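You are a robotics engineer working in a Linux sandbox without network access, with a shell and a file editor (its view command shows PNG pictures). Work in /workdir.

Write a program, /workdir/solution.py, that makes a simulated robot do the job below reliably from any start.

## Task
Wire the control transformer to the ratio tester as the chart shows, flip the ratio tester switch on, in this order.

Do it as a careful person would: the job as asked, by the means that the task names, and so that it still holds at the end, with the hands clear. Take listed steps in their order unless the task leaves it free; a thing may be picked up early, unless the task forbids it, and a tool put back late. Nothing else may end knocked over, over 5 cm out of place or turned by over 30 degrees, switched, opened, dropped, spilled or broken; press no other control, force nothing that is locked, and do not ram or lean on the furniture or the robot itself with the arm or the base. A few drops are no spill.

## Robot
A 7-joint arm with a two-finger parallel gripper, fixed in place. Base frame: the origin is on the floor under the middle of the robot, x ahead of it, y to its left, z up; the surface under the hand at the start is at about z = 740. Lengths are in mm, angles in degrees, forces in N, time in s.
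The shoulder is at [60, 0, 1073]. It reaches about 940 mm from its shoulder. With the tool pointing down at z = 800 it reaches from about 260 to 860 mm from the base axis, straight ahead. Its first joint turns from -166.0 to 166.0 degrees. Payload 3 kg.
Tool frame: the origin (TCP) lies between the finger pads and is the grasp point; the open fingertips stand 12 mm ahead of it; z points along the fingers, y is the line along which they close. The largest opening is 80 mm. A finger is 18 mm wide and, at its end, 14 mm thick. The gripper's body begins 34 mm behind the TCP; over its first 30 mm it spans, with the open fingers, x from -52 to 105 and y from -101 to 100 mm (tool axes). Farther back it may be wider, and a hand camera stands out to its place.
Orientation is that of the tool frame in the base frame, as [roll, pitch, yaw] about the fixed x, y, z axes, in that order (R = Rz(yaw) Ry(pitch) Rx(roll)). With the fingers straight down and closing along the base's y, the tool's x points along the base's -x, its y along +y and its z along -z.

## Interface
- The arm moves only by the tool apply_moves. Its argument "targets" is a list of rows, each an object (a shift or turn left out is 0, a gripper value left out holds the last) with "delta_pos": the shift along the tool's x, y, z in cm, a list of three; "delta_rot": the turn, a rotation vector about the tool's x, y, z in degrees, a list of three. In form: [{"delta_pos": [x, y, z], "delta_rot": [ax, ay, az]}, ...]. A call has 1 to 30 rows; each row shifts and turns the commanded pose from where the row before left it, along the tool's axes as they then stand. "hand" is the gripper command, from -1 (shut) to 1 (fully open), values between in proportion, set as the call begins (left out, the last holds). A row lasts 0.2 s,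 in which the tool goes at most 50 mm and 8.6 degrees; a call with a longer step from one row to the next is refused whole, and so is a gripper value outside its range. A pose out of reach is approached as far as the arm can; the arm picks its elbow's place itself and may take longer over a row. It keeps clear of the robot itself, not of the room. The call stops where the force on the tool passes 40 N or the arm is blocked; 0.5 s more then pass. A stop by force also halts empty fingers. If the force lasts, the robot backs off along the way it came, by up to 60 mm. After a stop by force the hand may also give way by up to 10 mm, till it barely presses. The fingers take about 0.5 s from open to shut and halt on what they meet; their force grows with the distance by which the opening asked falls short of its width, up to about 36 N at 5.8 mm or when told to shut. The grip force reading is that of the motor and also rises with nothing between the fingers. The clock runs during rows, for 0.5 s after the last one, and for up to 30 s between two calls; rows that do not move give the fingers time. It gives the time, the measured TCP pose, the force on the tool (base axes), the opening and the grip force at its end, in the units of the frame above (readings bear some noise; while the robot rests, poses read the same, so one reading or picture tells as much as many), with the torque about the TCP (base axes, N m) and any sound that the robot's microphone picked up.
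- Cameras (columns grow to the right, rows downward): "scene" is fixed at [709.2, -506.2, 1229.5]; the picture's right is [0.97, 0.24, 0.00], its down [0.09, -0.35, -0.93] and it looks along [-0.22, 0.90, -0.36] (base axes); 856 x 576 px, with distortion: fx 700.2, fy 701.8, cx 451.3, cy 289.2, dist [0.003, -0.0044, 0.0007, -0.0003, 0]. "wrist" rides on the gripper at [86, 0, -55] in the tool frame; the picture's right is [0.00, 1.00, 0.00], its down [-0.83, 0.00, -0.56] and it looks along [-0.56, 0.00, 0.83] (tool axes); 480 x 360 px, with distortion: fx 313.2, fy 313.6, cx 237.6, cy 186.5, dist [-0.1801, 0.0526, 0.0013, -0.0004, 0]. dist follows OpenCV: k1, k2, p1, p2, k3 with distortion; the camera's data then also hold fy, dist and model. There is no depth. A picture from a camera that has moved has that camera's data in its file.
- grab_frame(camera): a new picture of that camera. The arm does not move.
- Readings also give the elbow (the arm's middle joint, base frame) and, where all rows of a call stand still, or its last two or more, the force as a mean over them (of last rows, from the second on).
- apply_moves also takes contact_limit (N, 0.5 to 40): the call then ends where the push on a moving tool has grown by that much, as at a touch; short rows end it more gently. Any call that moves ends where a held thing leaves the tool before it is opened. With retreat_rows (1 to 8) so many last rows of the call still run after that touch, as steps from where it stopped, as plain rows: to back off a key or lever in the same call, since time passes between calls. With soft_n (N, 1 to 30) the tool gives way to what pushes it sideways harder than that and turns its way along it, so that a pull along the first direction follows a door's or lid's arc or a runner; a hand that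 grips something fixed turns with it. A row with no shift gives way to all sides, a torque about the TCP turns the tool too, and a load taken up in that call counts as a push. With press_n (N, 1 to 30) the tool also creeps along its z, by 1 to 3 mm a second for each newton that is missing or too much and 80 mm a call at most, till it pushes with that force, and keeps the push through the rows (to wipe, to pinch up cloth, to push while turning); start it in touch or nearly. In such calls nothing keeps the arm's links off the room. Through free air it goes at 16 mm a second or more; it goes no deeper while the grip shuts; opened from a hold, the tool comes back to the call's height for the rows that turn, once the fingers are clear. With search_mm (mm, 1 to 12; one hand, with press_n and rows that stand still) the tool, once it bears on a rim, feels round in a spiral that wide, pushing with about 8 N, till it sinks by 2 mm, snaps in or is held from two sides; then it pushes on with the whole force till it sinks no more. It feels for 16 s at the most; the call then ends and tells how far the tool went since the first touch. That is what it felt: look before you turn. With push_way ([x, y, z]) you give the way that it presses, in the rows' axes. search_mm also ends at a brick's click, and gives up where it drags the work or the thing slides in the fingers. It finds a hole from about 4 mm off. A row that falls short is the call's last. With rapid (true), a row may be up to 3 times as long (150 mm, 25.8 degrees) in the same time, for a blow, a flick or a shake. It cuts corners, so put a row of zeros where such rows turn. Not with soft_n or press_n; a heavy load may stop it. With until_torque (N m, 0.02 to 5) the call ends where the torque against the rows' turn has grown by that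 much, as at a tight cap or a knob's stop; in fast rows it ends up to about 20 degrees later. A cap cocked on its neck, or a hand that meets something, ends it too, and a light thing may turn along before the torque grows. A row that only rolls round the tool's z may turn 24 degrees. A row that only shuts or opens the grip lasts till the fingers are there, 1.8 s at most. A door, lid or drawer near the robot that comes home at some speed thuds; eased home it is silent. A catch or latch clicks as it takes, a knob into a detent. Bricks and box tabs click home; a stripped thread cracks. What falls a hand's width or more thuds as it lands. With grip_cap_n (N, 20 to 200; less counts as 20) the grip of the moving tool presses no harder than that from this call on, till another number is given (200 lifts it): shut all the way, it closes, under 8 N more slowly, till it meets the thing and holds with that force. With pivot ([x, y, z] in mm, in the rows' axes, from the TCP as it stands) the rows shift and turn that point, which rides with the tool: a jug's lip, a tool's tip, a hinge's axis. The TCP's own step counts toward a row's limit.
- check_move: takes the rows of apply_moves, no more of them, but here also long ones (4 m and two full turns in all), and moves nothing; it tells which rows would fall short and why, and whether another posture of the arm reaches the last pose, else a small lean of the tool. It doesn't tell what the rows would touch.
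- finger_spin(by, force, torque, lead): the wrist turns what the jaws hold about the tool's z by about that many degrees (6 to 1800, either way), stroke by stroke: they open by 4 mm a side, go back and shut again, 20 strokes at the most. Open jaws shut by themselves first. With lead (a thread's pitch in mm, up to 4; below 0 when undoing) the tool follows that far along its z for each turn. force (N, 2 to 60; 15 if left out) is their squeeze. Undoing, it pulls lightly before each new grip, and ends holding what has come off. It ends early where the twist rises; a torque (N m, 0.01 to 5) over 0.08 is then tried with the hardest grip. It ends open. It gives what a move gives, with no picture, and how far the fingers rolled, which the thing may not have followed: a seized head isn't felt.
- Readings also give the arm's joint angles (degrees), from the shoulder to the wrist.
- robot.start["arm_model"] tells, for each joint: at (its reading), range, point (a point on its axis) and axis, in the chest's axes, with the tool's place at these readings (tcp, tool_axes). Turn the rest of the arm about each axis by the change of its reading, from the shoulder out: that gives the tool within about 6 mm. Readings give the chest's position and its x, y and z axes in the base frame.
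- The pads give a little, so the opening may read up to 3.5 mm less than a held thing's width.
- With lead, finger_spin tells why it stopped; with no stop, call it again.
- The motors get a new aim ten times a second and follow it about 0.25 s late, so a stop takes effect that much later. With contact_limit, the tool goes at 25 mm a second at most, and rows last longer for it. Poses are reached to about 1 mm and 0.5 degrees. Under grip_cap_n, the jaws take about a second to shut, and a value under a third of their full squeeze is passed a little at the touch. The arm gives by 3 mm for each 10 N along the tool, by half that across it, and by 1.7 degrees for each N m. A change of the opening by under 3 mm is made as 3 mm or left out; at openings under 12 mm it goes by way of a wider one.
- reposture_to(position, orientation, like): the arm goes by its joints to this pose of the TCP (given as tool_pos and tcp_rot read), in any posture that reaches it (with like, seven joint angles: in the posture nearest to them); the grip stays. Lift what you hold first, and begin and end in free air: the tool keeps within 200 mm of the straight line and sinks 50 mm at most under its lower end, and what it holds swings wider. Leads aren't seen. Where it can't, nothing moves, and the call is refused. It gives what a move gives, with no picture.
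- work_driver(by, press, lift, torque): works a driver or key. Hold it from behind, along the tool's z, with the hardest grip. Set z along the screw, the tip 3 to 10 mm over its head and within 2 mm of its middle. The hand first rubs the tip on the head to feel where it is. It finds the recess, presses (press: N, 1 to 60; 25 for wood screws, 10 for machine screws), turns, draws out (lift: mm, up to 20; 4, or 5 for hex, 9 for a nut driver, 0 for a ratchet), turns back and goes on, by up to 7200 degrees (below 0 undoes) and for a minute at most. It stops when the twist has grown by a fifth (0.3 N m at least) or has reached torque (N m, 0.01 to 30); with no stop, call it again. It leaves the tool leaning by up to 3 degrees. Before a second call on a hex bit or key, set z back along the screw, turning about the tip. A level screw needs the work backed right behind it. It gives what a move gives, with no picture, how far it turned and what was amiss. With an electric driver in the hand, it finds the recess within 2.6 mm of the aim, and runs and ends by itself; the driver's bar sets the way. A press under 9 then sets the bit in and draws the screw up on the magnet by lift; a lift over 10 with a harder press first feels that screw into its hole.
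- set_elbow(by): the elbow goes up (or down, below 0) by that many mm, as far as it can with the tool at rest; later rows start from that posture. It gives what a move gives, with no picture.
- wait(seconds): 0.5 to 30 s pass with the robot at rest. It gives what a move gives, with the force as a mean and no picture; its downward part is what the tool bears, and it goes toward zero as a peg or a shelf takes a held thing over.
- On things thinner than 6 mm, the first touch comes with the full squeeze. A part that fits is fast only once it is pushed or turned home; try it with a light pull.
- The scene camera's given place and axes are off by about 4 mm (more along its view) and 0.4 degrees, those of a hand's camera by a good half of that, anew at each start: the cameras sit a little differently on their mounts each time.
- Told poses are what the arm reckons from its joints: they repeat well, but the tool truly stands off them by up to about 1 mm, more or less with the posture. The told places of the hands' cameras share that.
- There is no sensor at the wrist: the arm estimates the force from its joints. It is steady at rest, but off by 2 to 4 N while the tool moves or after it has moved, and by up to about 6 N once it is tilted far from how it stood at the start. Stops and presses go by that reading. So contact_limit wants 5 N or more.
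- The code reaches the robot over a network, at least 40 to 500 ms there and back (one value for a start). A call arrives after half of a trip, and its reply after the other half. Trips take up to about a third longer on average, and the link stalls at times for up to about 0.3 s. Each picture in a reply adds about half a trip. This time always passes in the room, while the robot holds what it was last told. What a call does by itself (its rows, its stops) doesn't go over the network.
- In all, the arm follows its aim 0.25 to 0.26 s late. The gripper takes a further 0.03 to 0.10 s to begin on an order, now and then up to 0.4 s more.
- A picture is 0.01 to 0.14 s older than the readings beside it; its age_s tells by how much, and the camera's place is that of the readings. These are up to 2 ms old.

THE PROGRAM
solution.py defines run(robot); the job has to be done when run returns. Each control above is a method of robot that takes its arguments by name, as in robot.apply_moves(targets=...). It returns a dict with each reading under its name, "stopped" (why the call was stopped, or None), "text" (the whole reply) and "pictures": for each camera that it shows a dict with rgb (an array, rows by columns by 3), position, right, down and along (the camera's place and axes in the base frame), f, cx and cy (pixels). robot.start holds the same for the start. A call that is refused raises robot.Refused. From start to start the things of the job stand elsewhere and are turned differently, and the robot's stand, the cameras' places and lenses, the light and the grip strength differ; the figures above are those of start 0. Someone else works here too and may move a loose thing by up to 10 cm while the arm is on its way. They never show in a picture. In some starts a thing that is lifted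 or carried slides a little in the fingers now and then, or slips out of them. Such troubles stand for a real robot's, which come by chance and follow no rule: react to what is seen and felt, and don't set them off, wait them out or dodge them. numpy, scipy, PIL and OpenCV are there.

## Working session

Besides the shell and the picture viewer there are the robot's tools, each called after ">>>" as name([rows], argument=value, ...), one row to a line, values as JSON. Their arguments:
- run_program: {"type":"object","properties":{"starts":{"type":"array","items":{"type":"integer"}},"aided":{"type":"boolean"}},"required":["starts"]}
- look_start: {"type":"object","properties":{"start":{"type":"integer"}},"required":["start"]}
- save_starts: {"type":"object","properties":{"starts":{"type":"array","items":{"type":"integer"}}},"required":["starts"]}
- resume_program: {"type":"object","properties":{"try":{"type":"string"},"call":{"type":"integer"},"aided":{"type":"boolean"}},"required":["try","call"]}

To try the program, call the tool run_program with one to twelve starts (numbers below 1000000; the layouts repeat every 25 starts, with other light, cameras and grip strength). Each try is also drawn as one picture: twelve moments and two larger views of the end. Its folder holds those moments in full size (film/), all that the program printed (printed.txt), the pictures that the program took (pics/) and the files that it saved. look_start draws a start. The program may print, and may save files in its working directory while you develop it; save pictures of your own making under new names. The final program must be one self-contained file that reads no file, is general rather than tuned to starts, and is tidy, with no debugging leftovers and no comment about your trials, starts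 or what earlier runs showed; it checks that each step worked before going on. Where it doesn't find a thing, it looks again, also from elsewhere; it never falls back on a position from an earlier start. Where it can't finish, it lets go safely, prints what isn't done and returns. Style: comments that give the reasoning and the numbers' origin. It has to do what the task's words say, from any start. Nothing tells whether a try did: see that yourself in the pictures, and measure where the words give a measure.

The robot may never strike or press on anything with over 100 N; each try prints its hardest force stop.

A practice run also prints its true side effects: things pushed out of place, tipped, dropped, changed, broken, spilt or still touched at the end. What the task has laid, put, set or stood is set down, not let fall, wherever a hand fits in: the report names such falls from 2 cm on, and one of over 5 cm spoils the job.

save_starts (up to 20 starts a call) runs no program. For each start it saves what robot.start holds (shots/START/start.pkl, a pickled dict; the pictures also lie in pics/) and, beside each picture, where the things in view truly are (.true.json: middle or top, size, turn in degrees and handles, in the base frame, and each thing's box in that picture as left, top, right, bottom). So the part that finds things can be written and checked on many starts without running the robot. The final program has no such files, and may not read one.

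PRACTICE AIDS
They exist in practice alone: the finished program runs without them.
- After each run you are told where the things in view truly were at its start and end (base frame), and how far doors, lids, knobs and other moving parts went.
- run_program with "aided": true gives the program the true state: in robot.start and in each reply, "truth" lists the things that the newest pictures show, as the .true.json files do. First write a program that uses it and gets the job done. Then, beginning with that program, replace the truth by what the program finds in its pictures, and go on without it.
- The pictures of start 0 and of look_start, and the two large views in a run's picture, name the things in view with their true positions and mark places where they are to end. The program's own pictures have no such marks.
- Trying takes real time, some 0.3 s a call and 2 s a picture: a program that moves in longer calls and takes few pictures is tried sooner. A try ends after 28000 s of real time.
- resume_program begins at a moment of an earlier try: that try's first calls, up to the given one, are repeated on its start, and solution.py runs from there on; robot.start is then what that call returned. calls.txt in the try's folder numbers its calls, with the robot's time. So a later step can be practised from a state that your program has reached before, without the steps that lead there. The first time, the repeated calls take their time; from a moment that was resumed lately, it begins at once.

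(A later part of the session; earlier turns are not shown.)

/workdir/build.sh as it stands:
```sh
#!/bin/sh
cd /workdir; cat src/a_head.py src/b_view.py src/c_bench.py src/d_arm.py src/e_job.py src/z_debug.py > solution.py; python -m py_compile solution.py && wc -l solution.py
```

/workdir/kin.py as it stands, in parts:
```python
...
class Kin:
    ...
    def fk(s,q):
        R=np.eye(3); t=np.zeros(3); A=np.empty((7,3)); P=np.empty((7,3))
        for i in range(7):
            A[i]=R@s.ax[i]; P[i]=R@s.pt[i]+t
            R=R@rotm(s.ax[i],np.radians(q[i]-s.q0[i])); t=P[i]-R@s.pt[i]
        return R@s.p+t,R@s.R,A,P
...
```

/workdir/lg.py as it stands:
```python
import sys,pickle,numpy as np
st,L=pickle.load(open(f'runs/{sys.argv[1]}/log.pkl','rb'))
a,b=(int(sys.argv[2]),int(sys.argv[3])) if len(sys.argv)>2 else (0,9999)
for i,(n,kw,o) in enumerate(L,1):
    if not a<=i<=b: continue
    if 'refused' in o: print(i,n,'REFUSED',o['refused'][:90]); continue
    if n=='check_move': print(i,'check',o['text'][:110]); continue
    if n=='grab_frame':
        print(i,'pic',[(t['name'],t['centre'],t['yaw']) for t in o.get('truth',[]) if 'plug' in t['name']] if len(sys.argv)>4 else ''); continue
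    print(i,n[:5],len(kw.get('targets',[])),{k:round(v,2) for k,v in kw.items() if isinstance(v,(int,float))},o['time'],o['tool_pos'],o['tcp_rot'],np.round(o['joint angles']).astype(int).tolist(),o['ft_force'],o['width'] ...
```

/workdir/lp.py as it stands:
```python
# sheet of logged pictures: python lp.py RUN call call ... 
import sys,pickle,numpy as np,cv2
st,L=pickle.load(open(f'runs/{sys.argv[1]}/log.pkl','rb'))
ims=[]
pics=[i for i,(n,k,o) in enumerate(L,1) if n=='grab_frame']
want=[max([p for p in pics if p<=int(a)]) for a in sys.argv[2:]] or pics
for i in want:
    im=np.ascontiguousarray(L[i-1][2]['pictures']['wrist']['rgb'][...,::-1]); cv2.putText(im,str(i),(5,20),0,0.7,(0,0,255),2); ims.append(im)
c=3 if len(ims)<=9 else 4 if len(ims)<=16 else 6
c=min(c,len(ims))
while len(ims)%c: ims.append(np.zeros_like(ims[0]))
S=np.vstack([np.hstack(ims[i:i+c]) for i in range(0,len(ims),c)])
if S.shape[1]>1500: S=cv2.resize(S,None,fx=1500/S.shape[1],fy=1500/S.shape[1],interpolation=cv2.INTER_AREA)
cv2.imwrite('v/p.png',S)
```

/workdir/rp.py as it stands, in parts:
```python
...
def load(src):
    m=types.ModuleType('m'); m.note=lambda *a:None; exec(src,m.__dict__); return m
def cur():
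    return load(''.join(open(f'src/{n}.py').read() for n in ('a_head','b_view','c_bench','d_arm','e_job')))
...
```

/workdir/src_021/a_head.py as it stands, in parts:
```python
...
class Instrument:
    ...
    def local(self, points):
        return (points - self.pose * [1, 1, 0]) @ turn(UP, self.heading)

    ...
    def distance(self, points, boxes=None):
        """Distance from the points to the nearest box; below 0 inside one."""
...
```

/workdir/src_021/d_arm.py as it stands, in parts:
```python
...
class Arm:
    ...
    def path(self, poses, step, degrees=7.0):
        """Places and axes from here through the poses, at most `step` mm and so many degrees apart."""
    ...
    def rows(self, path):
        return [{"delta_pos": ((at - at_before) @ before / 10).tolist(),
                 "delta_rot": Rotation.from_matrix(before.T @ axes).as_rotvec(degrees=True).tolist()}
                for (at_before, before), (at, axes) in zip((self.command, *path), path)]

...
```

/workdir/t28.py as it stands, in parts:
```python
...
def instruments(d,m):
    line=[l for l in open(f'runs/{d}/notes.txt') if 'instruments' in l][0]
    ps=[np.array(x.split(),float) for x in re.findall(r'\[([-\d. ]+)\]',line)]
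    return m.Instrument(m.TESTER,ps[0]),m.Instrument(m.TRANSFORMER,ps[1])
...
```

>>> resume_program(try="021_start83", call=271)

```text
start 83: the program ran to its end; ended at 391 s after 2 calls; force stops 0; side effects: ratio blue lead b is still touched; picture: runs/023_start83/film.png
truly, at the start (base frame, mm): red test lead middle [546.0, 152.0, 742.0]; red plug middle [574.0, 287.0, 746.0], turned -22.0 degrees; red plug middle [621.0, 268.0, 746.0], turned -22.0 degrees; black test lead middle [220.0, 700.0, 742.0]; black plug middle [268.0, 829.0, 746.0], turned -31.0 degrees; black plug middle [311.0, 803.0, 746.0], turned -31.0 degrees; yellow test lead middle [747.0, 164.0, 742.0]; yellow plug middle [818.0, 282.0, 746.0], turned -41.0 degrees; yellow plug middle [855.0, 249.0, 746.0], turned -41.0 degrees; blue test lead middle [337.0, 615.0, 742.0]; blue plug middle [362.0, 745.0, 746.0], turned -11.0 degrees; blue plug middle [411.0, 735.0, 746.0], turned -11.0 degrees; ratio tester switch middle [502.0, 531.0, 862.0], turned to -25.0 degrees (shut -25.0, open 25.0)
truly, at the end (base frame, mm): red test lead middle [423.0, 436.0, 768.0]; red plug middle [581.0, 443.0, 790.0], turned -46.0 degrees; red plug middle [383.0, 573.0, 790.0], turned -44.0 degrees; black test lead middle [220.0, 700.0, 742.0]; black plug middle [268.0, 829.0, 746.0], turned -31.0 degrees; black plug middle [311.0, 803.0, 746.0], turned -31.0 degrees; yellow test lead middle [747.0, 164.0, 742.0]; yellow plug middle [818.0, 282.0, 746.0], turned -41.0 degrees; blue test lead middle [479.0, 343.0, 788.0]; blue plug middle [468.0, 489.0, 790.0], turned -44.0 degrees; blue plug middle [580.0, 330.0, 838.0], turned -46.0 degrees; ratio tester switch middle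 [502.0, 531.0, 862.0], turned to -25.0 degrees (shut -25.0, open 25.0); control transformer middle [697.0, 453.0, 802.0], turned -45.0 degrees
truly, parts that move: ratio tester switch turns from -25 (shut) to 25 (open) degrees: -25 at the start, -25 to -25 on the way, -25 at the end
[89.9, 45.3, -55.7, 122.1, 101.7, 31.8, 95.7] [129.0, 257.1, 1262.0] [573.3, 323.8, 844.5]
390.2 [62.8, 31.0, -25.1, 121.1, 91.0, 13.0, 92.1] [195.0, 186.0, 1305.0] [573.5, 323.7, 844.6] [-179.8, -29.8, 44.7] None  [195.0, 186.0, 1305.0]
out of reach, approached as far as the arm can: row 1
chest position: [0.1, -0.1, 1073.0]
chest axes: [[1.0, 0.0, 0.0], [0.0, 1.0, 0.0], [0.0, 0.0, 1.0]]
391.4 [46.2, 28.6, -7.1, 121.3, 84.7, 5.5, 92.9] [221.9, 153.9, 1310.9] [573.5, 323.5, 844.4] [-179.8, -29.8, 44.7] None  [221.9, 153.9, 1310.9]
out of reach, approached as far as the arm can: row 1
chest position: [0.1, -0.1, 1073.0]
chest axes: [[1.0, 0.0, 0.0], [0.0, 1.0, 0.0], [0.0, 0.0, 1.0]]
```

>>> resume_program(try="021_start123", call=274)

```text
start 123: the program ran to its end; ended at 461 s after 2 calls; force stops 0; side effects: none; picture: runs/024_start123/film.png
truly, at the start (base frame, mm): red test lead middle [482.0, 147.0, 742.0]; red plug middle [589.0, 234.0, 746.0], turned -61.0 degrees; red plug middle [613.0, 190.0, 746.0], turned -61.0 degrees; black test lead middle [165.0, 655.0, 744.0]; black plug middle [220.0, 786.0, 746.0], turned -33.0 degrees; black plug middle [257.0, 753.0, 746.0], turned -34.0 degrees; yellow test lead middle [778.0, 77.0, 742.0]; yellow plug middle [847.0, 197.0, 746.0], turned -40.0 degrees; yellow plug middle [885.0, 164.0, 746.0], turned -40.0 degrees; blue test lead middle [182.0, 616.0, 744.0]; blue plug middle [306.0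, 676.0, 746.0], turned -74.0 degrees; blue plug middle [319.0, 627.0, 746.0], turned -67.0 degrees; ratio tester switch middle [467.0, 495.0, 862.0], turned to -25.0 degrees (shut -25.0, open 25.0)
truly, at the end (base frame, mm): red test lead middle [372.0, 393.0, 761.0]; red plug middle [348.0, 538.0, 790.0], turned -45.0 degrees; black test lead middle [366.0, 306.0, 748.0]; black plug middle [261.0, 399.0, 746.0], turned 48.0 degrees; black plug middle [281.0, 400.0, 747.0], turned 30.0 degrees; blue test lead middle [450.0, 313.0, 769.0]; blue plug middle [432.0, 453.0, 790.0], turned -45.0 degrees; ratio tester switch middle [467.0, 495.0, 862.0], turned to -25.0 degrees (shut -25.0, open 25.0); control transformer middle [636.0, 396.0, 802.0], turned -44.0 degrees
truly, parts that move: ratio tester switch turns from -25 (shut) to 25 (open) degrees: -25 at the start, -25 to -25 on the way, -25 at the end
[-39.3, -34.0, 98.7, 137.7, 54.3, 62.1, 18.1] [-33.0, 182.0, 1328.1] [260.4, 399.1, 889.9]
459.6 [-52.6, -13.6, 113.2, 140.1, 34.3, 48.6, 31.2] [56.0, 130.0, 1373.0] [261.1, 398.5, 889.5] [-180.0, -15.0, -177.0] None  [56.0, 130.0, 1373.0]
out of reach, approached as far as the arm can: row 1
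chest position: [0.1, -0.1, 1073.0]
chest axes: [[1.0, 0.0, 0.0], [0.0, 1.0, 0.0], [0.0, 0.0, 1.0]]
461.1 [-64.4, -9.0, 125.0, 140.7, 28.3, 46.1, 35.5] [79.0, 116.1, 1377.8] [260.7, 398.6, 889.6] [-180.0, -15.0, -177.0] None  [79.0, 116.1, 1377.8]
out of reach, approached as far as the arm can: row 1
chest position: [0.1, 0.0, 1073.0]
chest axes: [[1.0, 0.0, 0.0], [0.0, 1.0, 0.0], [0.0, 0.0, 1.0]]
```

```bash
cd /workdir && ./build.sh && python lg.py 021_start83 145 149 | cut -c1-150; python lg.py 021_start83 255 272 | cut -c1-150; echo; python lg.py 021_start123 266 281 | cut -c1-150; cat kin.py | head -40
```

```text
1636 solution.py
145 apply 11 {'hand': 1.0} 194.3 [605.7, 362.4, 969.2] [179.9, -0.2, -135.1] [82, 41, -60, 98, 39, 64, -34] [0.5, -0.4, -0.8] 80.2  
146 pic 
147 check every row is in reach
148 apply 22 {'hand': 1.0} 199.7 [708.6, 130.7, 1030.0] [-180.0, -30.2, 6.1] [48, 15, -37, 121, 14, 18, -184] [-0.6, 0.1, 0.3] 80.2  
149 pic 
255 apply 25 {'hand': 1.0} 355.6 [240.2, 377.2, 1029.8] [179.7, -29.8, 59.2] [118, -50, -58, 159, -75, 43, -123] [0.8, -0.9, 0.3] 79.8  
256 pic 
257 check every row is in reach
258 check every row is in reach
259 apply 30 {'hand': 1.0} 363.0 [276.0, 396.5, 935.1] [179.9, -30.1, -142.1] [112, 19, -57, 123, 24, 78, 3] [-1.0, 0.6, -0.4] 79.8  
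260 apply 14 {'hand': 1.0} 366.4 [294.4, 404.0, 889.8] [-180.0, -30.0, 120.6] [121, 10, -65, 145, 70, 38, 57] [0.6, -0.5, -2.0] 79.8  
261 pic 
262 check every row is in reach
263 check every row is in reach
264 apply 2 {'hand': np.float64(-0.19)} 368.0 [278.3, 438.2, 889.6] [179.8, -24.8, 120.9] [124, 15, -62, 141, 67, 36, 66] [0.9, -1.5, -1.5] 32.7  
265 apply 3 {} 369.2 [277.6, 438.4, 769.3] [179.7, -25.0, 120.9] [110, 37, -46, 134, 95, 43, 46] [1.4, -0.5, 0.1] 32.7  
266 apply 4 {'contact_limit': 8} 370.6 [277.9, 438.9, 756.0] [179.7, -25.0, 120.9] [108, 39, -44, 133, 97, 43, 45] [1.5, -1.2, 0.5] 32.7  
267 apply 1 {'hand': -1.0} 371.6 [277.9, 438.9, 756.1] [179.7, -25.0, 120.9] [108, 39, -44, 133, 96, 43, 45] [1.5, -1.1, 0.5] 12.5  
268 apply 1 {} 372.3 [278.8, 438.4, 791.3] [-179.8, -25.1, 120.9] [111, 34, -48, 136, 90, 43, 49] [1.3, -0.6, -2.5] 12.5  
269 pic 
270 apply 13 {'contact_limit': 14.0} 387.9 [573.6, 323.9, 844.8] [180.0, -29.9, 44.9] [90, 45, -56, 122, 102, 32, 95] [-0.6, -0.7, -0.4] 12.5  
271 apply 1 {} 388.6 [573.5, 323.7, 844.8] [180.0, -29.9, 44.9] [90, 45, -56, 122, 102, 32, 95] [-0.3, -0.1, -0.5] 12.5  
272 pic 

266 check every row is in reach
267 check every row is in reach
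268 check every row is in reach
269 apply 9 {'hand': 1.0} 446.8 [238.1, 361.6, 890.3] [-179.8, -30.2, 58.4] [-8, -3, 75, 171, 5, -20, -176] [0.0, -1.2, 1.2] 79.5  
270 pic 
271 check every row is in reach
272 check every row is in reach
273 apply 30 {'hand': 0.05} 456.2 [257.8, 394.2, 889.9] [-179.9, -17.4, -142.5] [-43, -32, 103, 134, 42, 65, -7] [1.0, 0.6, -0.3] 41.6  
274 apply 5 {'hand': 0.05} 458.1 [260.4, 399.2, 890.1] [180.0, -15.0, -177.2] [-39, -34, 99, 138, 54, 62, 18] [0.8, -1.7, 0.6] 41.6  
275 apply 3 {} 459.5 [260.4, 399.1, 772.2] [180.0, -15.1, -177.0] [-57, -45, 122, 134, 71, 56, 8] [-0.1, -1.0, -0.1] 41.6  
276 apply 4 {'contact_limit': 8} 461.2 [260.3, 399.5, 758.9] [180.0, -15.1, -177.0] [-58, -47, 124, 133, 73, 55, 7] [1.3, -0.8, 1.0] 41.6  
277 apply 1 {'hand': -1.0} 463.0 [260.3, 399.5, 759.0] [180.0, -15.1, -177.0] [-58, -47, 124, 133, 73, 55, 7] [1.2, -0.7, 0.9] 12.2  
278 check every row is in reach
279 check every row is in reach
280 apply 30 {'contact_limit': 14.0} 473.0 [258.6, 359.9, 819.8] [-179.9, -14.8, 15.2] [-62, -16, 131, 159, 5, 2, -129] [1.7, -2.3, 0.5] 12.2  
281 apply 8 {'contact_limit': 14.0} 475.8 [258.3, 348.4, 819.2] [180.0, -15.3, 63.6] [-117, -12, 164, 157, -60, -8, -135] [1.3, 0.1, 1.3] 12.2  
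import numpy as np
from scipy.spatial.transform import Rotation as Rot
def rotm(a,t):
    K=np.array([[0,-a[2],a[1]],[a[2],0,-a[0]],[-a[1],a[0],0]])
    return np.eye(3)+np.sin(t)*K+(1-np.cos(t))*K@K
def rotvec(R):
    v=np.array([R[2,1]-R[1,2],R[0,2]-R[2,0],R[1,0]-R[0,1]])/2
    s=np.linalg.norm(v); c=(np.trace(R)-1)/2
    return v*np.arctan2(s,c)/s if s>1e-9 else v
class Kin:
    def __init__(s,st):
        m=st['arm_model']; C=np.array(st['chest axes']).T; c=np.array(st['chest position'])
        s.q0=np.array(m['at']); s.lo,s.hi=np.array(m['range']).T
        s.pt=np.array(m['point'])@C.T+c; ax=np.array(m['axis'])@C.T; s.ax=ax/np.linalg.norm(ax,axis=1)[:,None]
        s.p=C@m['tcp']+c; s.R=C@np.array(m['tool_axes']).T
    def fk(s,q):
        R=np.eye(3); t=np.zeros(3); A=np.empty((7,3)); P=np.empty((7,3))
        for i in range(7):
            A[i]=R@s.ax[i]; P[i]=R@s.pt[i]+t
            R=R@rotm(s.ax[i],np.radians(q[i]-s.q0[i])); t=P[i]-R@s.pt[i]
        return R@s.p+t,R@s.R,A,P
    def ik(s,p,R,q,margin=4,it=60):
        q=np.array(q,float); lo=s.lo+margin; hi=s.hi-margin; q=np.clip(q,lo,hi)
        for k in range(it):
            pp,RR,A,P=s.fk(q)
            e=np.r_[p-pp,300*rotvec(R@RR.T)]
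            n=np.linalg.norm(e)
            if n<0.3: return q
            if n>100: e*=100/n
            J=np.vstack([np.cross(A,pp-P).T,300*A.T])
            free=np.ones(7,bool)
            for _ in range(3):
                Jf=J*free; dq=np.degrees(Jf.T@np.linalg.solve(Jf@Jf.T+100*np.eye(6),e))
                bad=((q<=lo)&(dq<0))|((q>=hi)&(dq>0))
                if not bad.any(): break
                free&=~bad
            q=np.clip(q+dq,lo,hi)
        return None
```

```bash
cd /workdir && python - <<'E'
import pickle
st,L=pickle.load(open('/workdir/runs/021_start75/log.pkl','rb'))
for i in (375,376): print(L[i-1][1], L[i-1][2]['text'][:520].replace('\n',' | ')); print()
st,L=pickle.load(open('/workdir/runs/021_start123/log.pkl','rb'))
for i in (281,282): print(L[i-1][2]['text'].split('elbow')[1][:250].replace('\n',' | ')); print()
E
grep -v 'push\|probe\|nose\|roll\|sockets' runs/021_start75/notes.txt | sed -n '/^\[36/,/^\[41/p' | cut -c1-150; python lg.py 021_start75 396 408 | grep -v 'check\|pic' | cut -c1-150; python lp.py 021_start75 371 400
```

```text
{'targets': [{'delta_pos': [-1.2684733881152734, -0.012652235502789358, 2.699325099297501], 'delta_rot': [-0.07110616607477326, -0.05001846444861798, 0.04526692810827039]}, {'delta_pos': [-1.2649590883242967, 0.0021534360411942658, 2.734060854636982], 'delta_rot': [0.03554073167878364, 0.02502681758366133, -0.022652824699812172]}, {'delta_pos': [-1.2661542937912666, 0.003348851138258939, 2.733506352432589], 'delta_rot': [0.03555061385932272, 0.025012757409428116, -0.022637330233304487]}, {'delta_pos': [-1.2673490576780757, 0.004544263508530601, 2.7329508969154537], 'delta_rot': [0.03556048693422284, 0.024998697231899895, -0.02262182641195729]}]} time: 560.7 | tool_pos: [855.1, 324.5, 774.9] | tcp_rot: [-179.9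, -25.4, 8.8] | ft_force: [2.0, 2.7, -1.7] | ft_torque: [-0.12, 0.15, -0.08] | width: 28.1 | finger_force: 0.1 | joint angles: [28.8, 77.0, -12.1, 46.8, 6.7, 32.4, -165.1] | elbow: [354.0, 142.0, 1064.9] | joints allow a turn about the tool's z of: [300.0, -50.0] | the forearm leant on something, up to 15 N | chest position: [-0.4, -0.1, 1073.0] | chest axes: [[1.0, 0.0, 0.0003], [0.0, 1.0, 0.0002], [-0.0003, -0.0002, 1.0]]

{'targets': [{'delta_pos': [-0.08514530209005068, 0.02216977065363713, 0.09814020054486779], 'delta_rot': [-0.0037108698665085167, -0.1000393320589068, -0.04515415687941746]}]} time: 561.6 | tool_pos: [855.3, 324.6, 775.1] | tcp_rot: [-179.8, -25.5, 8.8] | ft_force: [1.7, 2.8, -1.9] | ft_torque: [-0.19, 0.17, -0.09] | width: 28.1 | finger_force: 0.0 | joint angles: [28.8, 77.0, -12.1, 46.8, 6.7, 32.2, -165.2] | elbow: [354.0, 142.0, 1064.9] | joints allow a turn about the tool's z of: [300.0, -50.0] | the forearm leant on something, up to 19 N | chest position: [-0.4, -0.1, 1073.0] | chest axes: [[1.0, 0.0, 0.0003], [0.0, 1.0, 0.0002], [-0.0003, -0.0002, 1.0]]

: [145.9, 120.0, 1364.2] | out of reach, approached as far as the arm can: row 8 (row 8: joint 3 at its end (1 is at the shoulder); short by 1.0 mm and 7.0 degrees) | joints allow a turn about the tool's z of: [270.0, -100.0] | chest position: [-0.0, 0.0, 

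: [146.1, 122.1, 1363.0] | out of reach, approached as far as the arm can: row 1 (row 1: joint 3 at its end (1 is at the shoulder); short by 1.0 mm and 5.0 degrees) | joints allow a turn about the tool's z of: [270.0, -160.0] | chest position: [-0.0, 0.0, 

[363|552s] ranks {'yellow': (0, 0, 0, 1, 592)}
[372|557s] fetch yellow [860.8 324.5   9. ] 0.94 0
[376|562s] TROUBLE the hand was stopped (short of its aim) move<grasp<take<fetch [855 324 775] [  28   77  -12   46    6   32 -165] [1.7, 2.8, -1.9]
[398|601s] ranks {'yellow': (0, 0, 0, 1, 592)}
[407|609s] fetch yellow [860.5 324.5   9. ] 0.95 0
[411|614s] down [ 0.   0.6 -0.6] [4.0, 1.4, 0.6]
405 apply 20 {'hand': 1.0} 608.6 [823.8, 303.8, 889.1] [180.0, -30.0, 33.3] [11, 52, 13, 79, -6, 21, -192] [2.8, 1.6, 1.0] 79.6  
```

View /workdir/v/p.png

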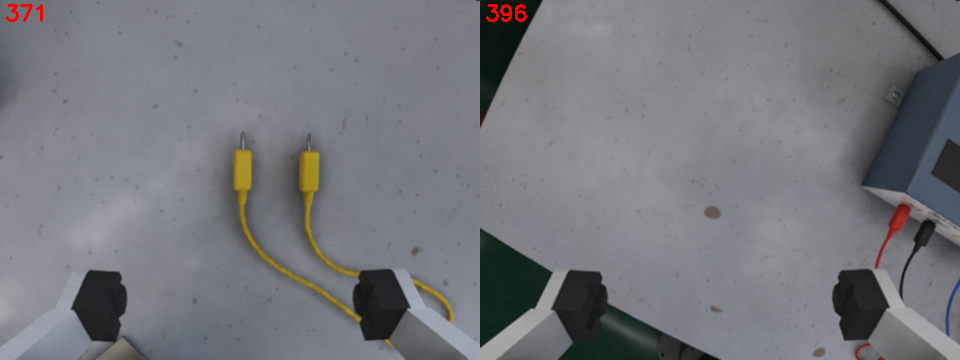

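```bash
cd /workdir && cat > t29.py <<'E'
import pickle,glob,re,sys,collections,numpy as np
keys=collections.Counter()
for d in sorted(glob.glob('runs/0[12][0-9]_*' if len(sys.argv)<2 else f'runs/{sys.argv[1]}_*')):
    try: st,L=pickle.load(open(d+'/log.pkl','rb'))
    except Exception: continue
    for i,(n,kw,o) in enumerate(L,1):
        if n in('check_move','grab_frame') or 'text' not in o: continue
        for l in o['text'].split('\n'):
            k=re.sub(r'[-\d.]+','#',l.split(':')[0])[:70]; keys[k]+=1
            if 'lean' in l or 'struck' in l or 'bump' in l or 'touch' in l: print(d,i,l[:100],o['tool_pos'],o['tcp_rot'],np.int32(o['joint angles']))
for k,v in keys.most_common(): 
    if v<3000: print(v,k)
E
python t29.py
python - <<'E'
import sys; sys.path.insert(0,'/workdir')
import os; os.chdir('/workdir')
from t28 import *
from kin import Kin
m=cur(); te,tr=instruments('021_start75',m)
st,L=pickle.load(open('runs/021_start75/log.pkl','rb')); K=Kin(st)
for i in (375,410,411):
    p,R,A,P=K.fk(np.array(L[i-1][2]['joint angles']))
    print(i,p); 
    for j in range(3,7): print('  joint',j+1,P[j],A[j].round(2).tolist(),'in transformer frame',tr.local(P[j]),round(tr.distance(P[j][None])))
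E
```

```text
runs/015_start0 232 the forearm leant on something, up to 15 N [855.9, 320.6, 757.5] [-179.9, -24.9, 8.6] [   2   92   59   37  -81   48 -144]
runs/015_start0 233 the forearm leant on something, up to 26 N [855.2, 321.2, 757.7] [-179.9, -25.1, 8.7] [   2   92   58   38  -81   48 -143]
runs/015_start0 234 the forearm leant on something, up to 6 N [853.3, 324.1, 790.4] [-180.0, -25.0, 9.0] [   0   87   58   45  -81   49 -141]
runs/021_start75 375 the forearm leant on something, up to 15 N [855.1, 324.5, 774.9] [-179.9, -25.4, 8.8] [  28   77  -12   46    6   32 -165]
runs/021_start75 376 the forearm leant on something, up to 19 N [855.3, 324.6, 775.1] [-179.8, -25.5, 8.8] [  28   77  -12   46    6   32 -165]
runs/021_start75 377 the forearm leant on something, up to 21 N [855.0, 324.5, 774.7] [-179.7, -25.4, 8.7] [  28   77  -12   46    6   32 -165]
runs/021_start75 378 the forearm leant on something, up to 20 N [854.3, 324.1, 826.2] [180.0, -25.0, 8.9] [  30   69  -14   53    9   34 -167]
1399 mean force
446 heard
339 stops so far
94 stopped in row #
53 out of reach, approached as far as the arm can
7 the forearm leant on something, up to # N
1 stopped
375 [855.5 324.4 774.8]
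  joint 4 [ 354.   142.  1065.4] [-0.43, 0.88, -0.2] in transformer frame [-270.4   52.4 1065.4] 355
  joint 5 [695.4 276.2 925.3] [0.8, 0.26, -0.54] in transformer frame [  48.1 -129.5  925.3] 100
  joint 6 [695.4 276.2 925.3] [-0.38, 0.92, -0.11] in transformer frame [  48.1 -129.5  925.3] 100
  joint 7 [813.2 317.5 865.2] [0.42, 0.07, -0.9] in transformer frame [ 154.1 -195.4  865.2] 151
410 [853.8 323.8 770.5]
  joint 4 [ 368.5  106.8 1065.6] [-0.32, 0.93, 0.18] in transformer frame [-288.8   19.  1065.6] 369
  joint 5 [705.  249.2 921.8] [0.75, 0.36, -0.55] in transformer frame [  33.1 -154.   921.8] 105
  joint 6 [705.  249.2 921.8] [-0.39, 0.92, 0.07] in transformer frame [  33.1 -154.   921.8] 105
  joint 7 [817.9 301.9 861.2] [0.36, 0.22, -0.91] in transformer frame [ 144.9 -208.9  861.2] 162
411 [854.1 323.3 755.6]
  joint 4 [ 367.1  108.1 1048.5] [-0.31, 0.93, 0.18] in transformer frame [-288.6   21.  1048.5] 358
  joint 5 [705.2 249.3 907. ] [0.76, 0.36, -0.54] in transformer frame [  33.2 -154.1  907. ] 93
  joint 6 [705.2 249.3 907. ] [-0.39, 0.92, 0.07] in transformer frame [  33.2 -154.1  907. ] 93
  joint 7 [818.3 301.5 846.3] [0.36, 0.22, -0.91] in transformer frame [ 144.8 -209.4  846.3] 163
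```

```bash
cd /workdir && cat > t30.py <<'E'
from t28 import *
from kin import Kin
import glob
m=cur(); rows=[]
for d in sorted(glob.glob('runs/01[567]_*')+glob.glob('runs/02[01]_*')):
    try: te,tr=instruments(d[5:],m); st,L=pickle.load(open(d+'/log.pkl','rb'))
    except Exception as x: continue
    K=Kin(st); best=None
    for i,(n,kw,o) in enumerate(L,1):
        if 'joint angles' not in o or o['tool_pos'][2]>860: continue
        p,R,A,P=K.fk(np.array(o['joint angles']))
        D=lambda pts:min(one.distance(pts,one.model['boxes'][:3]) for one in (te,tr))
        ds=[D(P[5]+A[5]*np.linspace(0,s,12)[:,None]) for s in (60,90,120,-60)]
        rows.append((d[5:],i,'leant' in o['text'],*np.round(ds).tolist(),o['tool_pos'][2]))
print(len(rows))
seen=set()
for r in sorted(rows,key=lambda r:r[4]):
    if r[2] or (r[0] not in seen and len(seen)<12): print(r)
    if not r[2]: seen.add(r[0])
print(min(rows,key=lambda r:r[6]))
E
python t30.py
```

```text
7290
('015_start0', 232, True, 69.0, 41.0, 22.0, 106.0, 757.5)
('015_start0', 233, True, 69.0, 42.0, 23.0, 106.0, 757.7)
('015_start0', 231, False, 76.0, 50.0, 34.0, 115.0, 768.7)
('021_start75', 375, True, 61.0, 52.0, 48.0, 100.0, 774.9)
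('021_start75', 376, True, 61.0, 52.0, 48.0, 100.0, 775.1)
('021_start75', 377, True, 61.0, 52.0, 48.0, 100.0, 774.7)
('021_start75', 412, False, 67.0, 52.0, 48.0, 91.0, 755.2)
('017_start64', 269, False, 64.0, 53.0, 48.0, 101.0, 762.6)
('020_start94', 276, False, 69.0, 54.0, 39.0, 115.0, 760.4)
('017_start74', 427, False, 73.0, 59.0, 48.0, 119.0, 755.8)
('020_start52', 141, False, 67.0, 67.0, 67.0, 68.0, 755.6)
('017_start65', 213, False, 83.0, 68.0, 62.0, 128.0, 755.5)
('015_start0', 234, True, 92.0, 69.0, 55.0, 134.0, 790.4)
('015_start2', 878, False, 70.0, 70.0, 70.0, 58.0, 755.4)
('016_start2', 299, False, 70.0, 70.0, 70.0, 74.0, 756.6)
('017_start71', 600, False, 78.0, 73.0, 65.0, 103.0, 768.1)
('021_start76', 380, False, 81.0, 73.0, 62.0, 120.0, 756.0)
('020_start57', 253, False, 84.0, 76.0, 76.0, 123.0, 755.7)
('021_start75', 378, True, 110.0, 105.0, 102.0, 137.0, 826.2)
('015_start2', 878, False, 70.0, 70.0, 70.0, 58.0, 755.4)
```

```bash
cd /workdir && wc -l src/*.py && cat build.sh && cat src/a_head.py && cat src/d_arm.py
```

```text
  187 src/a_head.py
  241 src/b_view.py
  180 src/c_bench.py
  221 src/d_arm.py
  767 src/e_job.py
   40 src/z_debug.py
 1636 total
#!/bin/sh
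cd /workdir; cat src/a_head.py src/b_view.py src/c_bench.py src/d_arm.py src/e_job.py src/z_debug.py > solution.py; python -m py_compile solution.py && wc -l solution.py
"""Wires a control transformer to a ratio tester with four test leads and switches the tester on.

The wrist camera finds the two instruments and the plugs. Each plug is pinched by its sides, carried
round the front of the instruments, lined up on its socket from a close picture and pushed in till it
snaps. Only when all eight plugs are seen to be home is the switch pushed over.

Lengths are in mm, angles in degrees, forces in N. A "local" frame has f ahead, l to the left and z up.
"""
import functools
import itertools
from collections import namedtuple

import cv2
import numpy as np
from scipy.spatial.transform import Rotation

# ---------------------------------------------------------------------------------------------------
# The job and its things. Sizes were measured in calibrated wrist pictures; places are always looked for.
# ---------------------------------------------------------------------------------------------------

# The chart "RATIO TEST T120": lead colour -> (tester socket, transformer socket).
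CHART = {"red": ("H1", "230 V"), "black": ("H2", "N"), "yellow": ("X1", "24 V"), "blue": ("X2", "0 V")}

TABLE = 740.0               # height of the bench top
SOCKET_Z = TABLE + 50.0     # both socket rows
PLUG_Z = TABLE + 6.5        # axis of a lying plug, whose body is 13 mm square
PLUG_NOSE = 13.0            # from a plug's middle to its body's front, which meets the panel when home
PLUG_TIP = 27.0             # ... and to the tip of its pin
PLUG_BODY = 30.0            # length of the body, which tapers into the cable behind that
LEAD_LENGTH = 430.0         # from plug to plug

# Instruments as boxes (f0, f1, l0, l1, top) about the middle of the socket panel, f pointing inwards.
# The first box is the one that is recognised by its paint.
TESTER = dict(name="tester", paint="slate", painted_front=False,
              sockets={"H1": 60.0, "H2": 20.0, "X1": -20.0, "X2": -60.0},
              boxes=[(0, 170, -98, 98, TABLE + 100),       # case
                     (32, 68, -62, -48, TABLE + 131),      # switch lever, either way
                     (70, 100, -120, 120, TABLE + 8),      # bolted feet
                     (280, 480, -360, 90, TABLE + 300)])   # the chart on its stand behind it
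TRANSFORMER = dict(name="transformer", paint="brown", painted_front=True,
                   sockets={"230 V": 74.0, "N": 40.0, "0 V": -6.0, "12 V": -40.0, "24 V": -74.0},
                   boxes=[(0, 20, -95, 95, TABLE + 96),    # terminal panel
                          (20, 140, -45, 45, TABLE + 100), # coil
                          (63, 113, -50, 50, TABLE + 124), # core
                          (20, 150, -66, 66, TABLE + 5)])  # base plate
LEVER = (50.0, -55.0, TABLE + 102)      # the switch's pivot in the tester's frame


class Trouble(Exception):
    """A step did not work; the caller looks again and retries."""


# ---------------------------------------------------------------------------------------------------
# Geometry
# ---------------------------------------------------------------------------------------------------

UP = np.array([0.0, 0.0, 1.0])


def turn(axis, degrees):
    """Rotation matrix about a unit axis."""
    x, y, z = axis
    cross = np.array([[0, -z, y], [z, 0, -x], [-y, x, 0]])
    angle = np.radians(degrees)
    return np.eye(3) + np.sin(angle) * cross + (1 - np.cos(angle)) * cross @ cross


def way(heading):
    """Level unit vector(s) for heading(s)."""
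    angle = np.radians(heading)
    return np.stack([np.cos(angle), np.sin(angle), np.zeros_like(angle)], -1)


def heading_of(vector):
    return float(np.degrees(np.arctan2(vector[1], vector[0])))


def wrap(angle):
    return (angle + 180.0) % 360.0 - 180.0


def at_height(point, z):
    return np.array([point[0], point[1], z], float)


def apart(a, b):
    """Distance in plan."""
    return float(np.hypot(a[0] - b[0], a[1] - b[1]))


def grid(*axes):
    """All combinations of the values along the axes, as rows."""
    return np.stack(np.meshgrid(*axes, indexing="ij"), -1).reshape(-1, len(axes)).astype(float)


def place(local, poses):
    """Local points (n, 3) or (m, n, 3) in the base frame, for m poses given as rows of x, y, heading."""
    ahead = way(poses[:, 2:3])
    left = way(poses[:, 2:3] + 90)
    origin = poses[:, None, :] * [1, 1, 0]
    return origin + local[..., :1] * ahead + local[..., 1:2] * left + local[..., 2:] * UP


def climb(score, pose, step, rounds):
    """Raises score(poses) over x, y, heading on a small grid that follows the best and then halves."""
    pose, offsets = np.array(pose, float), grid(*[(0, -1, 1)] * 3) * step
    for _ in range(rounds):
        for _ in range(8):
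            values = score(pose + offsets)
            best = int(np.argmax(values))
            pose = pose + offsets[best]
            if best == 0:
                break
        offsets = offsets / 2
    return pose, float(values[best])


def sample(layer, xy):
    """Interpolated values of a picture at (column, row) places of any shape; 0 outside it."""
    flat = np.asarray(xy, np.float32).reshape(-1, 2)
    padded = np.resize(flat, (len(flat) // 1024 + 1, 1024, 2))    # remap takes under 32768 in a row
    values = cv2.remap(layer, padded, None, cv2.INTER_LINEAR, borderValue=0)
    return values.reshape(-1, *layer.shape[2:])[:len(flat)].reshape(xy.shape[:-1] + layer.shape[2:])


def peak(response):
    """Column and row of a picture's maximum, to a fraction of a pixel (by a parabola each way)."""
    row, column = np.add(np.unravel_index(np.argmax(response[1:-1, 1:-1]), np.subtract(response.shape, 2)), 1)

    def vertex(before, at, after):
        return np.clip((after - before) / max(2 * (2 * at - before - after), 1e-9), -1, 1)

    return np.array([column + vertex(*response[row, column - 1:column + 2]),
                     row + vertex(*response[row - 1:row + 2, column])])


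class Instrument:
    """The tester or the transformer at a pose (x, y, heading) of its panel's middle."""

    def __init__(self, model, pose):
        self.model, self.name, self.sockets = model, model["name"], model["sockets"]
        self.pose = np.array(pose, float)
        self.plugged = set()

    @property
    def heading(self):
        return self.pose[2]

    def point(self, f, l, z):
        return place(np.array([[f, l, z]], float), self.pose[None])[0, 0]

    def local(self, points):
        return (points - self.pose * [1, 1, 0]) @ turn(UP, self.heading)

    def plug_box(self, socket):
        """Body and strain relief of a plug that is home."""
        return -41, 0, self.sockets[socket] - 7, self.sockets[socket] + 7, SOCKET_Z + 7

    def boxes(self):
        return self.model["boxes"] + [self.plug_box(socket) for socket in self.plugged]

    def distance(self, points, boxes=None):
        """Distance from the points to the nearest box; below 0 inside one."""
        f, l, z = self.local(points).T
        nearest = np.inf
        for f0, f1, l0, l1, top in self.boxes() if boxes is None else boxes:
            gaps = np.stack([np.maximum(f0 - f, f - f1), np.maximum(l0 - l, l - l1), z - top])
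            outside = np.sqrt((np.maximum(gaps, 0) ** 2).sum(0))
            nearest = min(nearest, (outside + np.minimum(gaps.max(0), 0)).min())
        return float(nearest)

    def overhangs(self, point, sockets):
        """Whether cables from these sockets would hang over a place; they reach the bench 150 mm out."""
        f, l, _ = self.local(at_height(point, 0))
        return any(-150 < f < 0 and abs(l - self.sockets[socket]) < 35 for socket in sockets)

    def hides(self, eye, points, margin):
        """Whether the line of sight from the eye to each point passes through a box grown by the margin."""
        eye, rays = self.local(eye), self.local(points) - self.local(eye) + 1e-9
        hidden = np.zeros(points.shape[:-1], bool)
        for f0, f1, l0, l1, top in self.boxes():
            floor = SOCKET_Z - 7 if f1 <= 0 else TABLE      # one sees under an inserted plug
            near = (np.array([f0, l0, floor]) - margin - eye) / rays
            far = (np.array([f1, l1, top]) + margin - eye) / rays
            enter, leave = np.minimum(near, far).max(-1), np.maximum(near, far).min(-1)
            hidden |= (enter < leave) & (enter < 1) & (leave > 0)
        return hidden


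# ---------------------------------------------------------------------------------------------------
# The arm
# ---------------------------------------------------------------------------------------------------

class Pose(namedtuple("Pose", "at heading tilt roll", defaults=(0.0,))):
    """A tool pose: the camera's side faces `heading`, the fingers lean that way from straight down by
    `tilt`, and the whole is rolled about the heading by `roll` (above 0 lifts the hand's left end)."""

    @property
    def frame(self):
        """Columns: ahead, left and up, rolled."""
        return turn(UP, self.heading) @ turn((1, 0, 0), self.roll)

    @property
    def axes(self):
        return self.frame @ turn((0, 1, 0), -self.tilt) @ np.diag([1.0, -1.0, -1.0])

    def moved(self, shift):
        return self._replace(at=self.at + shift)

    def backed(self, length):
        return self.moved(-length * way(self.heading))

    def raised(self, z):
        return self._replace(at=at_height(self.at, max(z, self.at[2])))


@functools.cache
def hand_points(opening):
    """Points on the gripper's skin in tool axes, from its given sizes and its outline in pictures."""

    def skin(*sides):
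        points = grid(*[np.linspace(a, b, int((b - a) / 7) + 2) for a, b in sides])
        return points[np.isin(points, [end for side in sides for end in side]).any(1)]

    parts = [skin((-20.5, 20.5), (-101, 101), (-58, -34)), skin((-28, 28), (-101, 101), (-80, -58)),
             skin((-52, -29), (-15, 15), (-83, -46)),
             skin((-13, 13), (-13, 13), (-13, 13)) @ turn((0, 1, 0), 34) + [94, 0, -67]]      # the camera
    for side in (-1, 1):
        for flare, zs in ((0, (-6, 12)), (6, (-15, -14)), (12, (-34, -23))):
            parts.append(skin((-9, 9), (opening / 2 + flare, opening / 2 + flare + 14), zs) * [1, side, 1])
    return np.vstack(parts)


class Arm:
    """Moves the tool through poses, checks that it got there, and takes pictures."""

    def __init__(self, robot):
        self.robot, self.reading = robot, robot.start
        chest = np.array(robot.start["chest axes"]).T
        self.shoulder = np.array(robot.start["chest position"]) + chest @ robot.start["arm_model"]["point"][0]
        self.mount_error, self.white, self.sounds = np.zeros(3), None, ""
        self.holding = 0.0              # the opening at which the fingers shut on something
        self.command = self.tool        # rows go on from the commanded pose, which the readings don't give

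    @property
    def tool(self):
        return (np.array(self.reading["tool_pos"], float),
                Rotation.from_euler("xyz", self.reading["tcp_rot"], degrees=True).as_matrix())

    @property
    def pose(self):
        at, axes = self.tool
        left = -axes[:, 1]
        upright = Pose(at, heading_of(np.cross(left, UP)), 0.0, np.degrees(np.arcsin(left[2])))
        ahead, _, up = axes[:, 2] @ upright.frame
        return upright._replace(tilt=np.degrees(np.arctan2(ahead, -up)))

    @property
    def opening(self):
        return self.reading["width"]

    def bearing(self, point):
        return heading_of(point[:2] - self.shoulder[:2])

    def unwound(self, pose):
        """The heading as the last joint reaches it, whose stops both lie about 60 degrees left of the bearing."""
        stop = self.bearing(pose.at) + 60
        return stop - (stop - pose.heading) % 360

    def swing(self, first, last):
        """The turn from one pose's heading to another's that avoids the last joint's stops. As their place
        is known only roughly, a small turn is never made the long way round."""
        angle = self.unwound(last) - self.unwound(first)
        return wrap(angle) if abs(angle) > 335 else angle

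    def between(self, first, last, share):
        return Pose(first.at + share * (last.at - first.at), first.heading + share * self.swing(first, last),
                    first.tilt + share * (last.tilt - first.tilt), first.roll + share * (last.roll - first.roll))

    def path(self, poses, step, degrees=7.0):
        """Places and axes from here through the poses, at most `step` mm and so many degrees apart."""
        path = []
        for first, last in zip((self.pose, *poses), poses):
            angles = [self.swing(first, last), last.tilt - first.tilt, last.roll - first.roll]
            count = int(max(np.linalg.norm(last.at - first.at) / step, np.linalg.norm(angles) / degrees)) + 1
            steps = [self.between(first, last, (index + 1) / count) for index in range(count)]
            path += [(pose.at, pose.axes) for pose in steps]
        return path

    def rows(self, path):
        return [{"delta_pos": ((at - at_before) @ before / 10).tolist(),
                 "delta_rot": Rotation.from_matrix(before.T @ axes).as_rotvec(degrees=True).tolist()}
                for (at_before, before), (at, axes) in zip((self.command, *path), path)]

    def reaches(self, *poses):
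        """Whether the arm can rise, cross over, come down on the first pose and go on through the others."""
        # The wrist lies 207 mm behind the TCP and 88 mm to the side, and gets 720 mm from the shoulder.
        for pose in poses:
            flange, along = pose.at - 207 * pose.axes[:, 2] - self.shoulder, pose.axes[:, 2]
            if np.hypot(flange @ along, np.linalg.norm(np.cross(flange, along)) - 88) > 715:
                return False
        rows = self.rows(self.path((self.pose.raised(CLEAR_Z), poses[0].raised(CLEAR_Z), *poses), 150, 25))
        try:
            return "every row is in reach" in self.robot.check_move(targets=rows)["text"]
        except self.robot.Refused:
            return False

    def send(self, path, opening=None, **options):
        """One call of the arm; tells whether it got through. Keeps track of the commanded pose and of sounds."""
        if opening is not None:
            options["hand"], self.holding = opening / 40 - 1, 0.0
        try:
            self.reading = self.robot.apply_moves(targets=self.rows(path), **options)
        except self.robot.Refused as refusal:
            self.command = self.tool
            raise Trouble(f"a move was refused: {refusal}")
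        self.sounds += self.reading.get("heard") or ""
        (at, axes), (at_now, axes_now) = path[-1], self.tool
        lag = Rotation.from_matrix(axes.T @ axes_now).as_rotvec()
        # 40 N bend the arm by less than 15 mm and 5 degrees, so more than that means a joint's stop.
        through = not self.reading["stopped"] and np.linalg.norm(at - at_now) < 15 and np.linalg.norm(lag) < np.radians(5)
        if not through:                     # a stop sets the command to where the tool is
            self.command = self.tool
        elif np.linalg.norm(self.reading["ft_force"]) > 6:
            self.command = at, axes         # pressing: the command lies beyond the tool
        else:                               # in free air the readings even out what a stop has left
            self.command = at + (at_now - at) / 4, axes @ Rotation.from_rotvec(lag / 4).as_matrix()
        if self.opening < self.holding / 2:
            self.holding = 0.0
            raise Trouble("the lead has slipped out of the fingers")
        return through

    def is_at(self, pose, within=3.0):
        at, axes = self.tool
        return (np.linalg.norm(at - pose.at) < within
                and Rotation.from_matrix(axes.T @ pose.axes).magnitude() < np.radians(within))

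    def try_move(self, *poses, step=40.0, **options):
        """Goes through the poses till something stops it; tells whether something did."""
        path = self.path(poses, step)
        while path and self.send(path[:30], **options):
            path = path[30:]
        return bool(self.reading["stopped"])

    def move(self, *poses, within=3.0, **options):
        if not self.try_move(*poses, **options) and not self.is_at(poses[-1], within):
            self.try_move(poses[-1], **options)
        if not self.is_at(poses[-1], within):
            raise Trouble(f"the hand was stopped ({self.reading['stopped'] or 'short of its aim'})")

    def travel(self, pose, opening):
        """Takes the empty hand up, clear of the instruments, and over to a pose at that height or above."""
        if self.try_move(self.pose.raised(CLEAR_Z), pose, opening=opening):
            raise Trouble(f"the hand was stopped ({self.reading['stopped']})")
        if not self.is_at(pose):        # a joint has come to its stop
            note("travel short", pose, self.reading["joint angles"])
            self.straighten()
            self.move(pose)

    def unwind(self):
        """The shoulder or the wrist may swing round where their joints pass through a straight line. They
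        are then close to their stops, and little is in reach."""
        first, _, third, _, fifth = self.reading["joint angles"][:5]
        if abs(first - self.bearing(self.pose.at)) > 90 or abs(third) > 90 or abs(fifth) > 105:
            self.straighten()

    def straighten(self):
        """Goes back to the plain elbow-up posture."""
        pose, bearing = self.pose, float(np.clip(self.bearing(self.pose.at), -120, 120))
        high = CLEAR_Z + 100        # a move by joints may sag 50 mm on the way, and roll the hand

        def rest(reach, heading):
            return Pose(at_height(self.shoulder + reach * way(bearing), high), heading, 0)

        self.try_move(pose.raised(CLEAR_Z))
        for lean in (0, 15, 30):    # with the wrist swung round, the hand may rise only if it leans out further
            if self.pose.at[2] < high - 20:
                self.try_move(pose.raised(high)._replace(tilt=pose.tilt + lean))
        if self.pose.at[2] < high - 20:
            raise Trouble("the hand could not be raised")
        self.try_move(rest(480, pose.heading))      # the upper arm stands upright there and can swing back freely
        for reach, skew in itertools.product((600, 520, 440), (-45, -135)):
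            target = rest(reach, bearing + skew)
            try:
                self.reading = self.robot.reposture_to(
                    position=target.at.tolist(), like=[bearing, 15, 0, 120, 0, 45, -180.0 - skew],
                    orientation=Rotation.from_matrix(target.axes).as_euler("xyz", degrees=True).tolist())
            except self.robot.Refused:
                continue
            self.command = self.tool
            note("straightened", reach, skew, self.reading["joint angles"])
            if not self.reading["stopped"]:
                return
            break
        raise Trouble("the arm could not be straightened")

    def grip(self, opening):
        """Opens or shuts the fingers in place; gives the opening reached."""
        self.send([self.command], opening)
        if opening == 0 and self.opening > 0.8:
            self.holding = self.opening
        return self.opening

    def picture(self):
        picture = self.robot.grab_frame(camera="wrist")["pictures"]["wrist"]
        view = View(picture, self.tool, self.opening, self.mount_error, self.white)
        self.white = view.white
        return view
```

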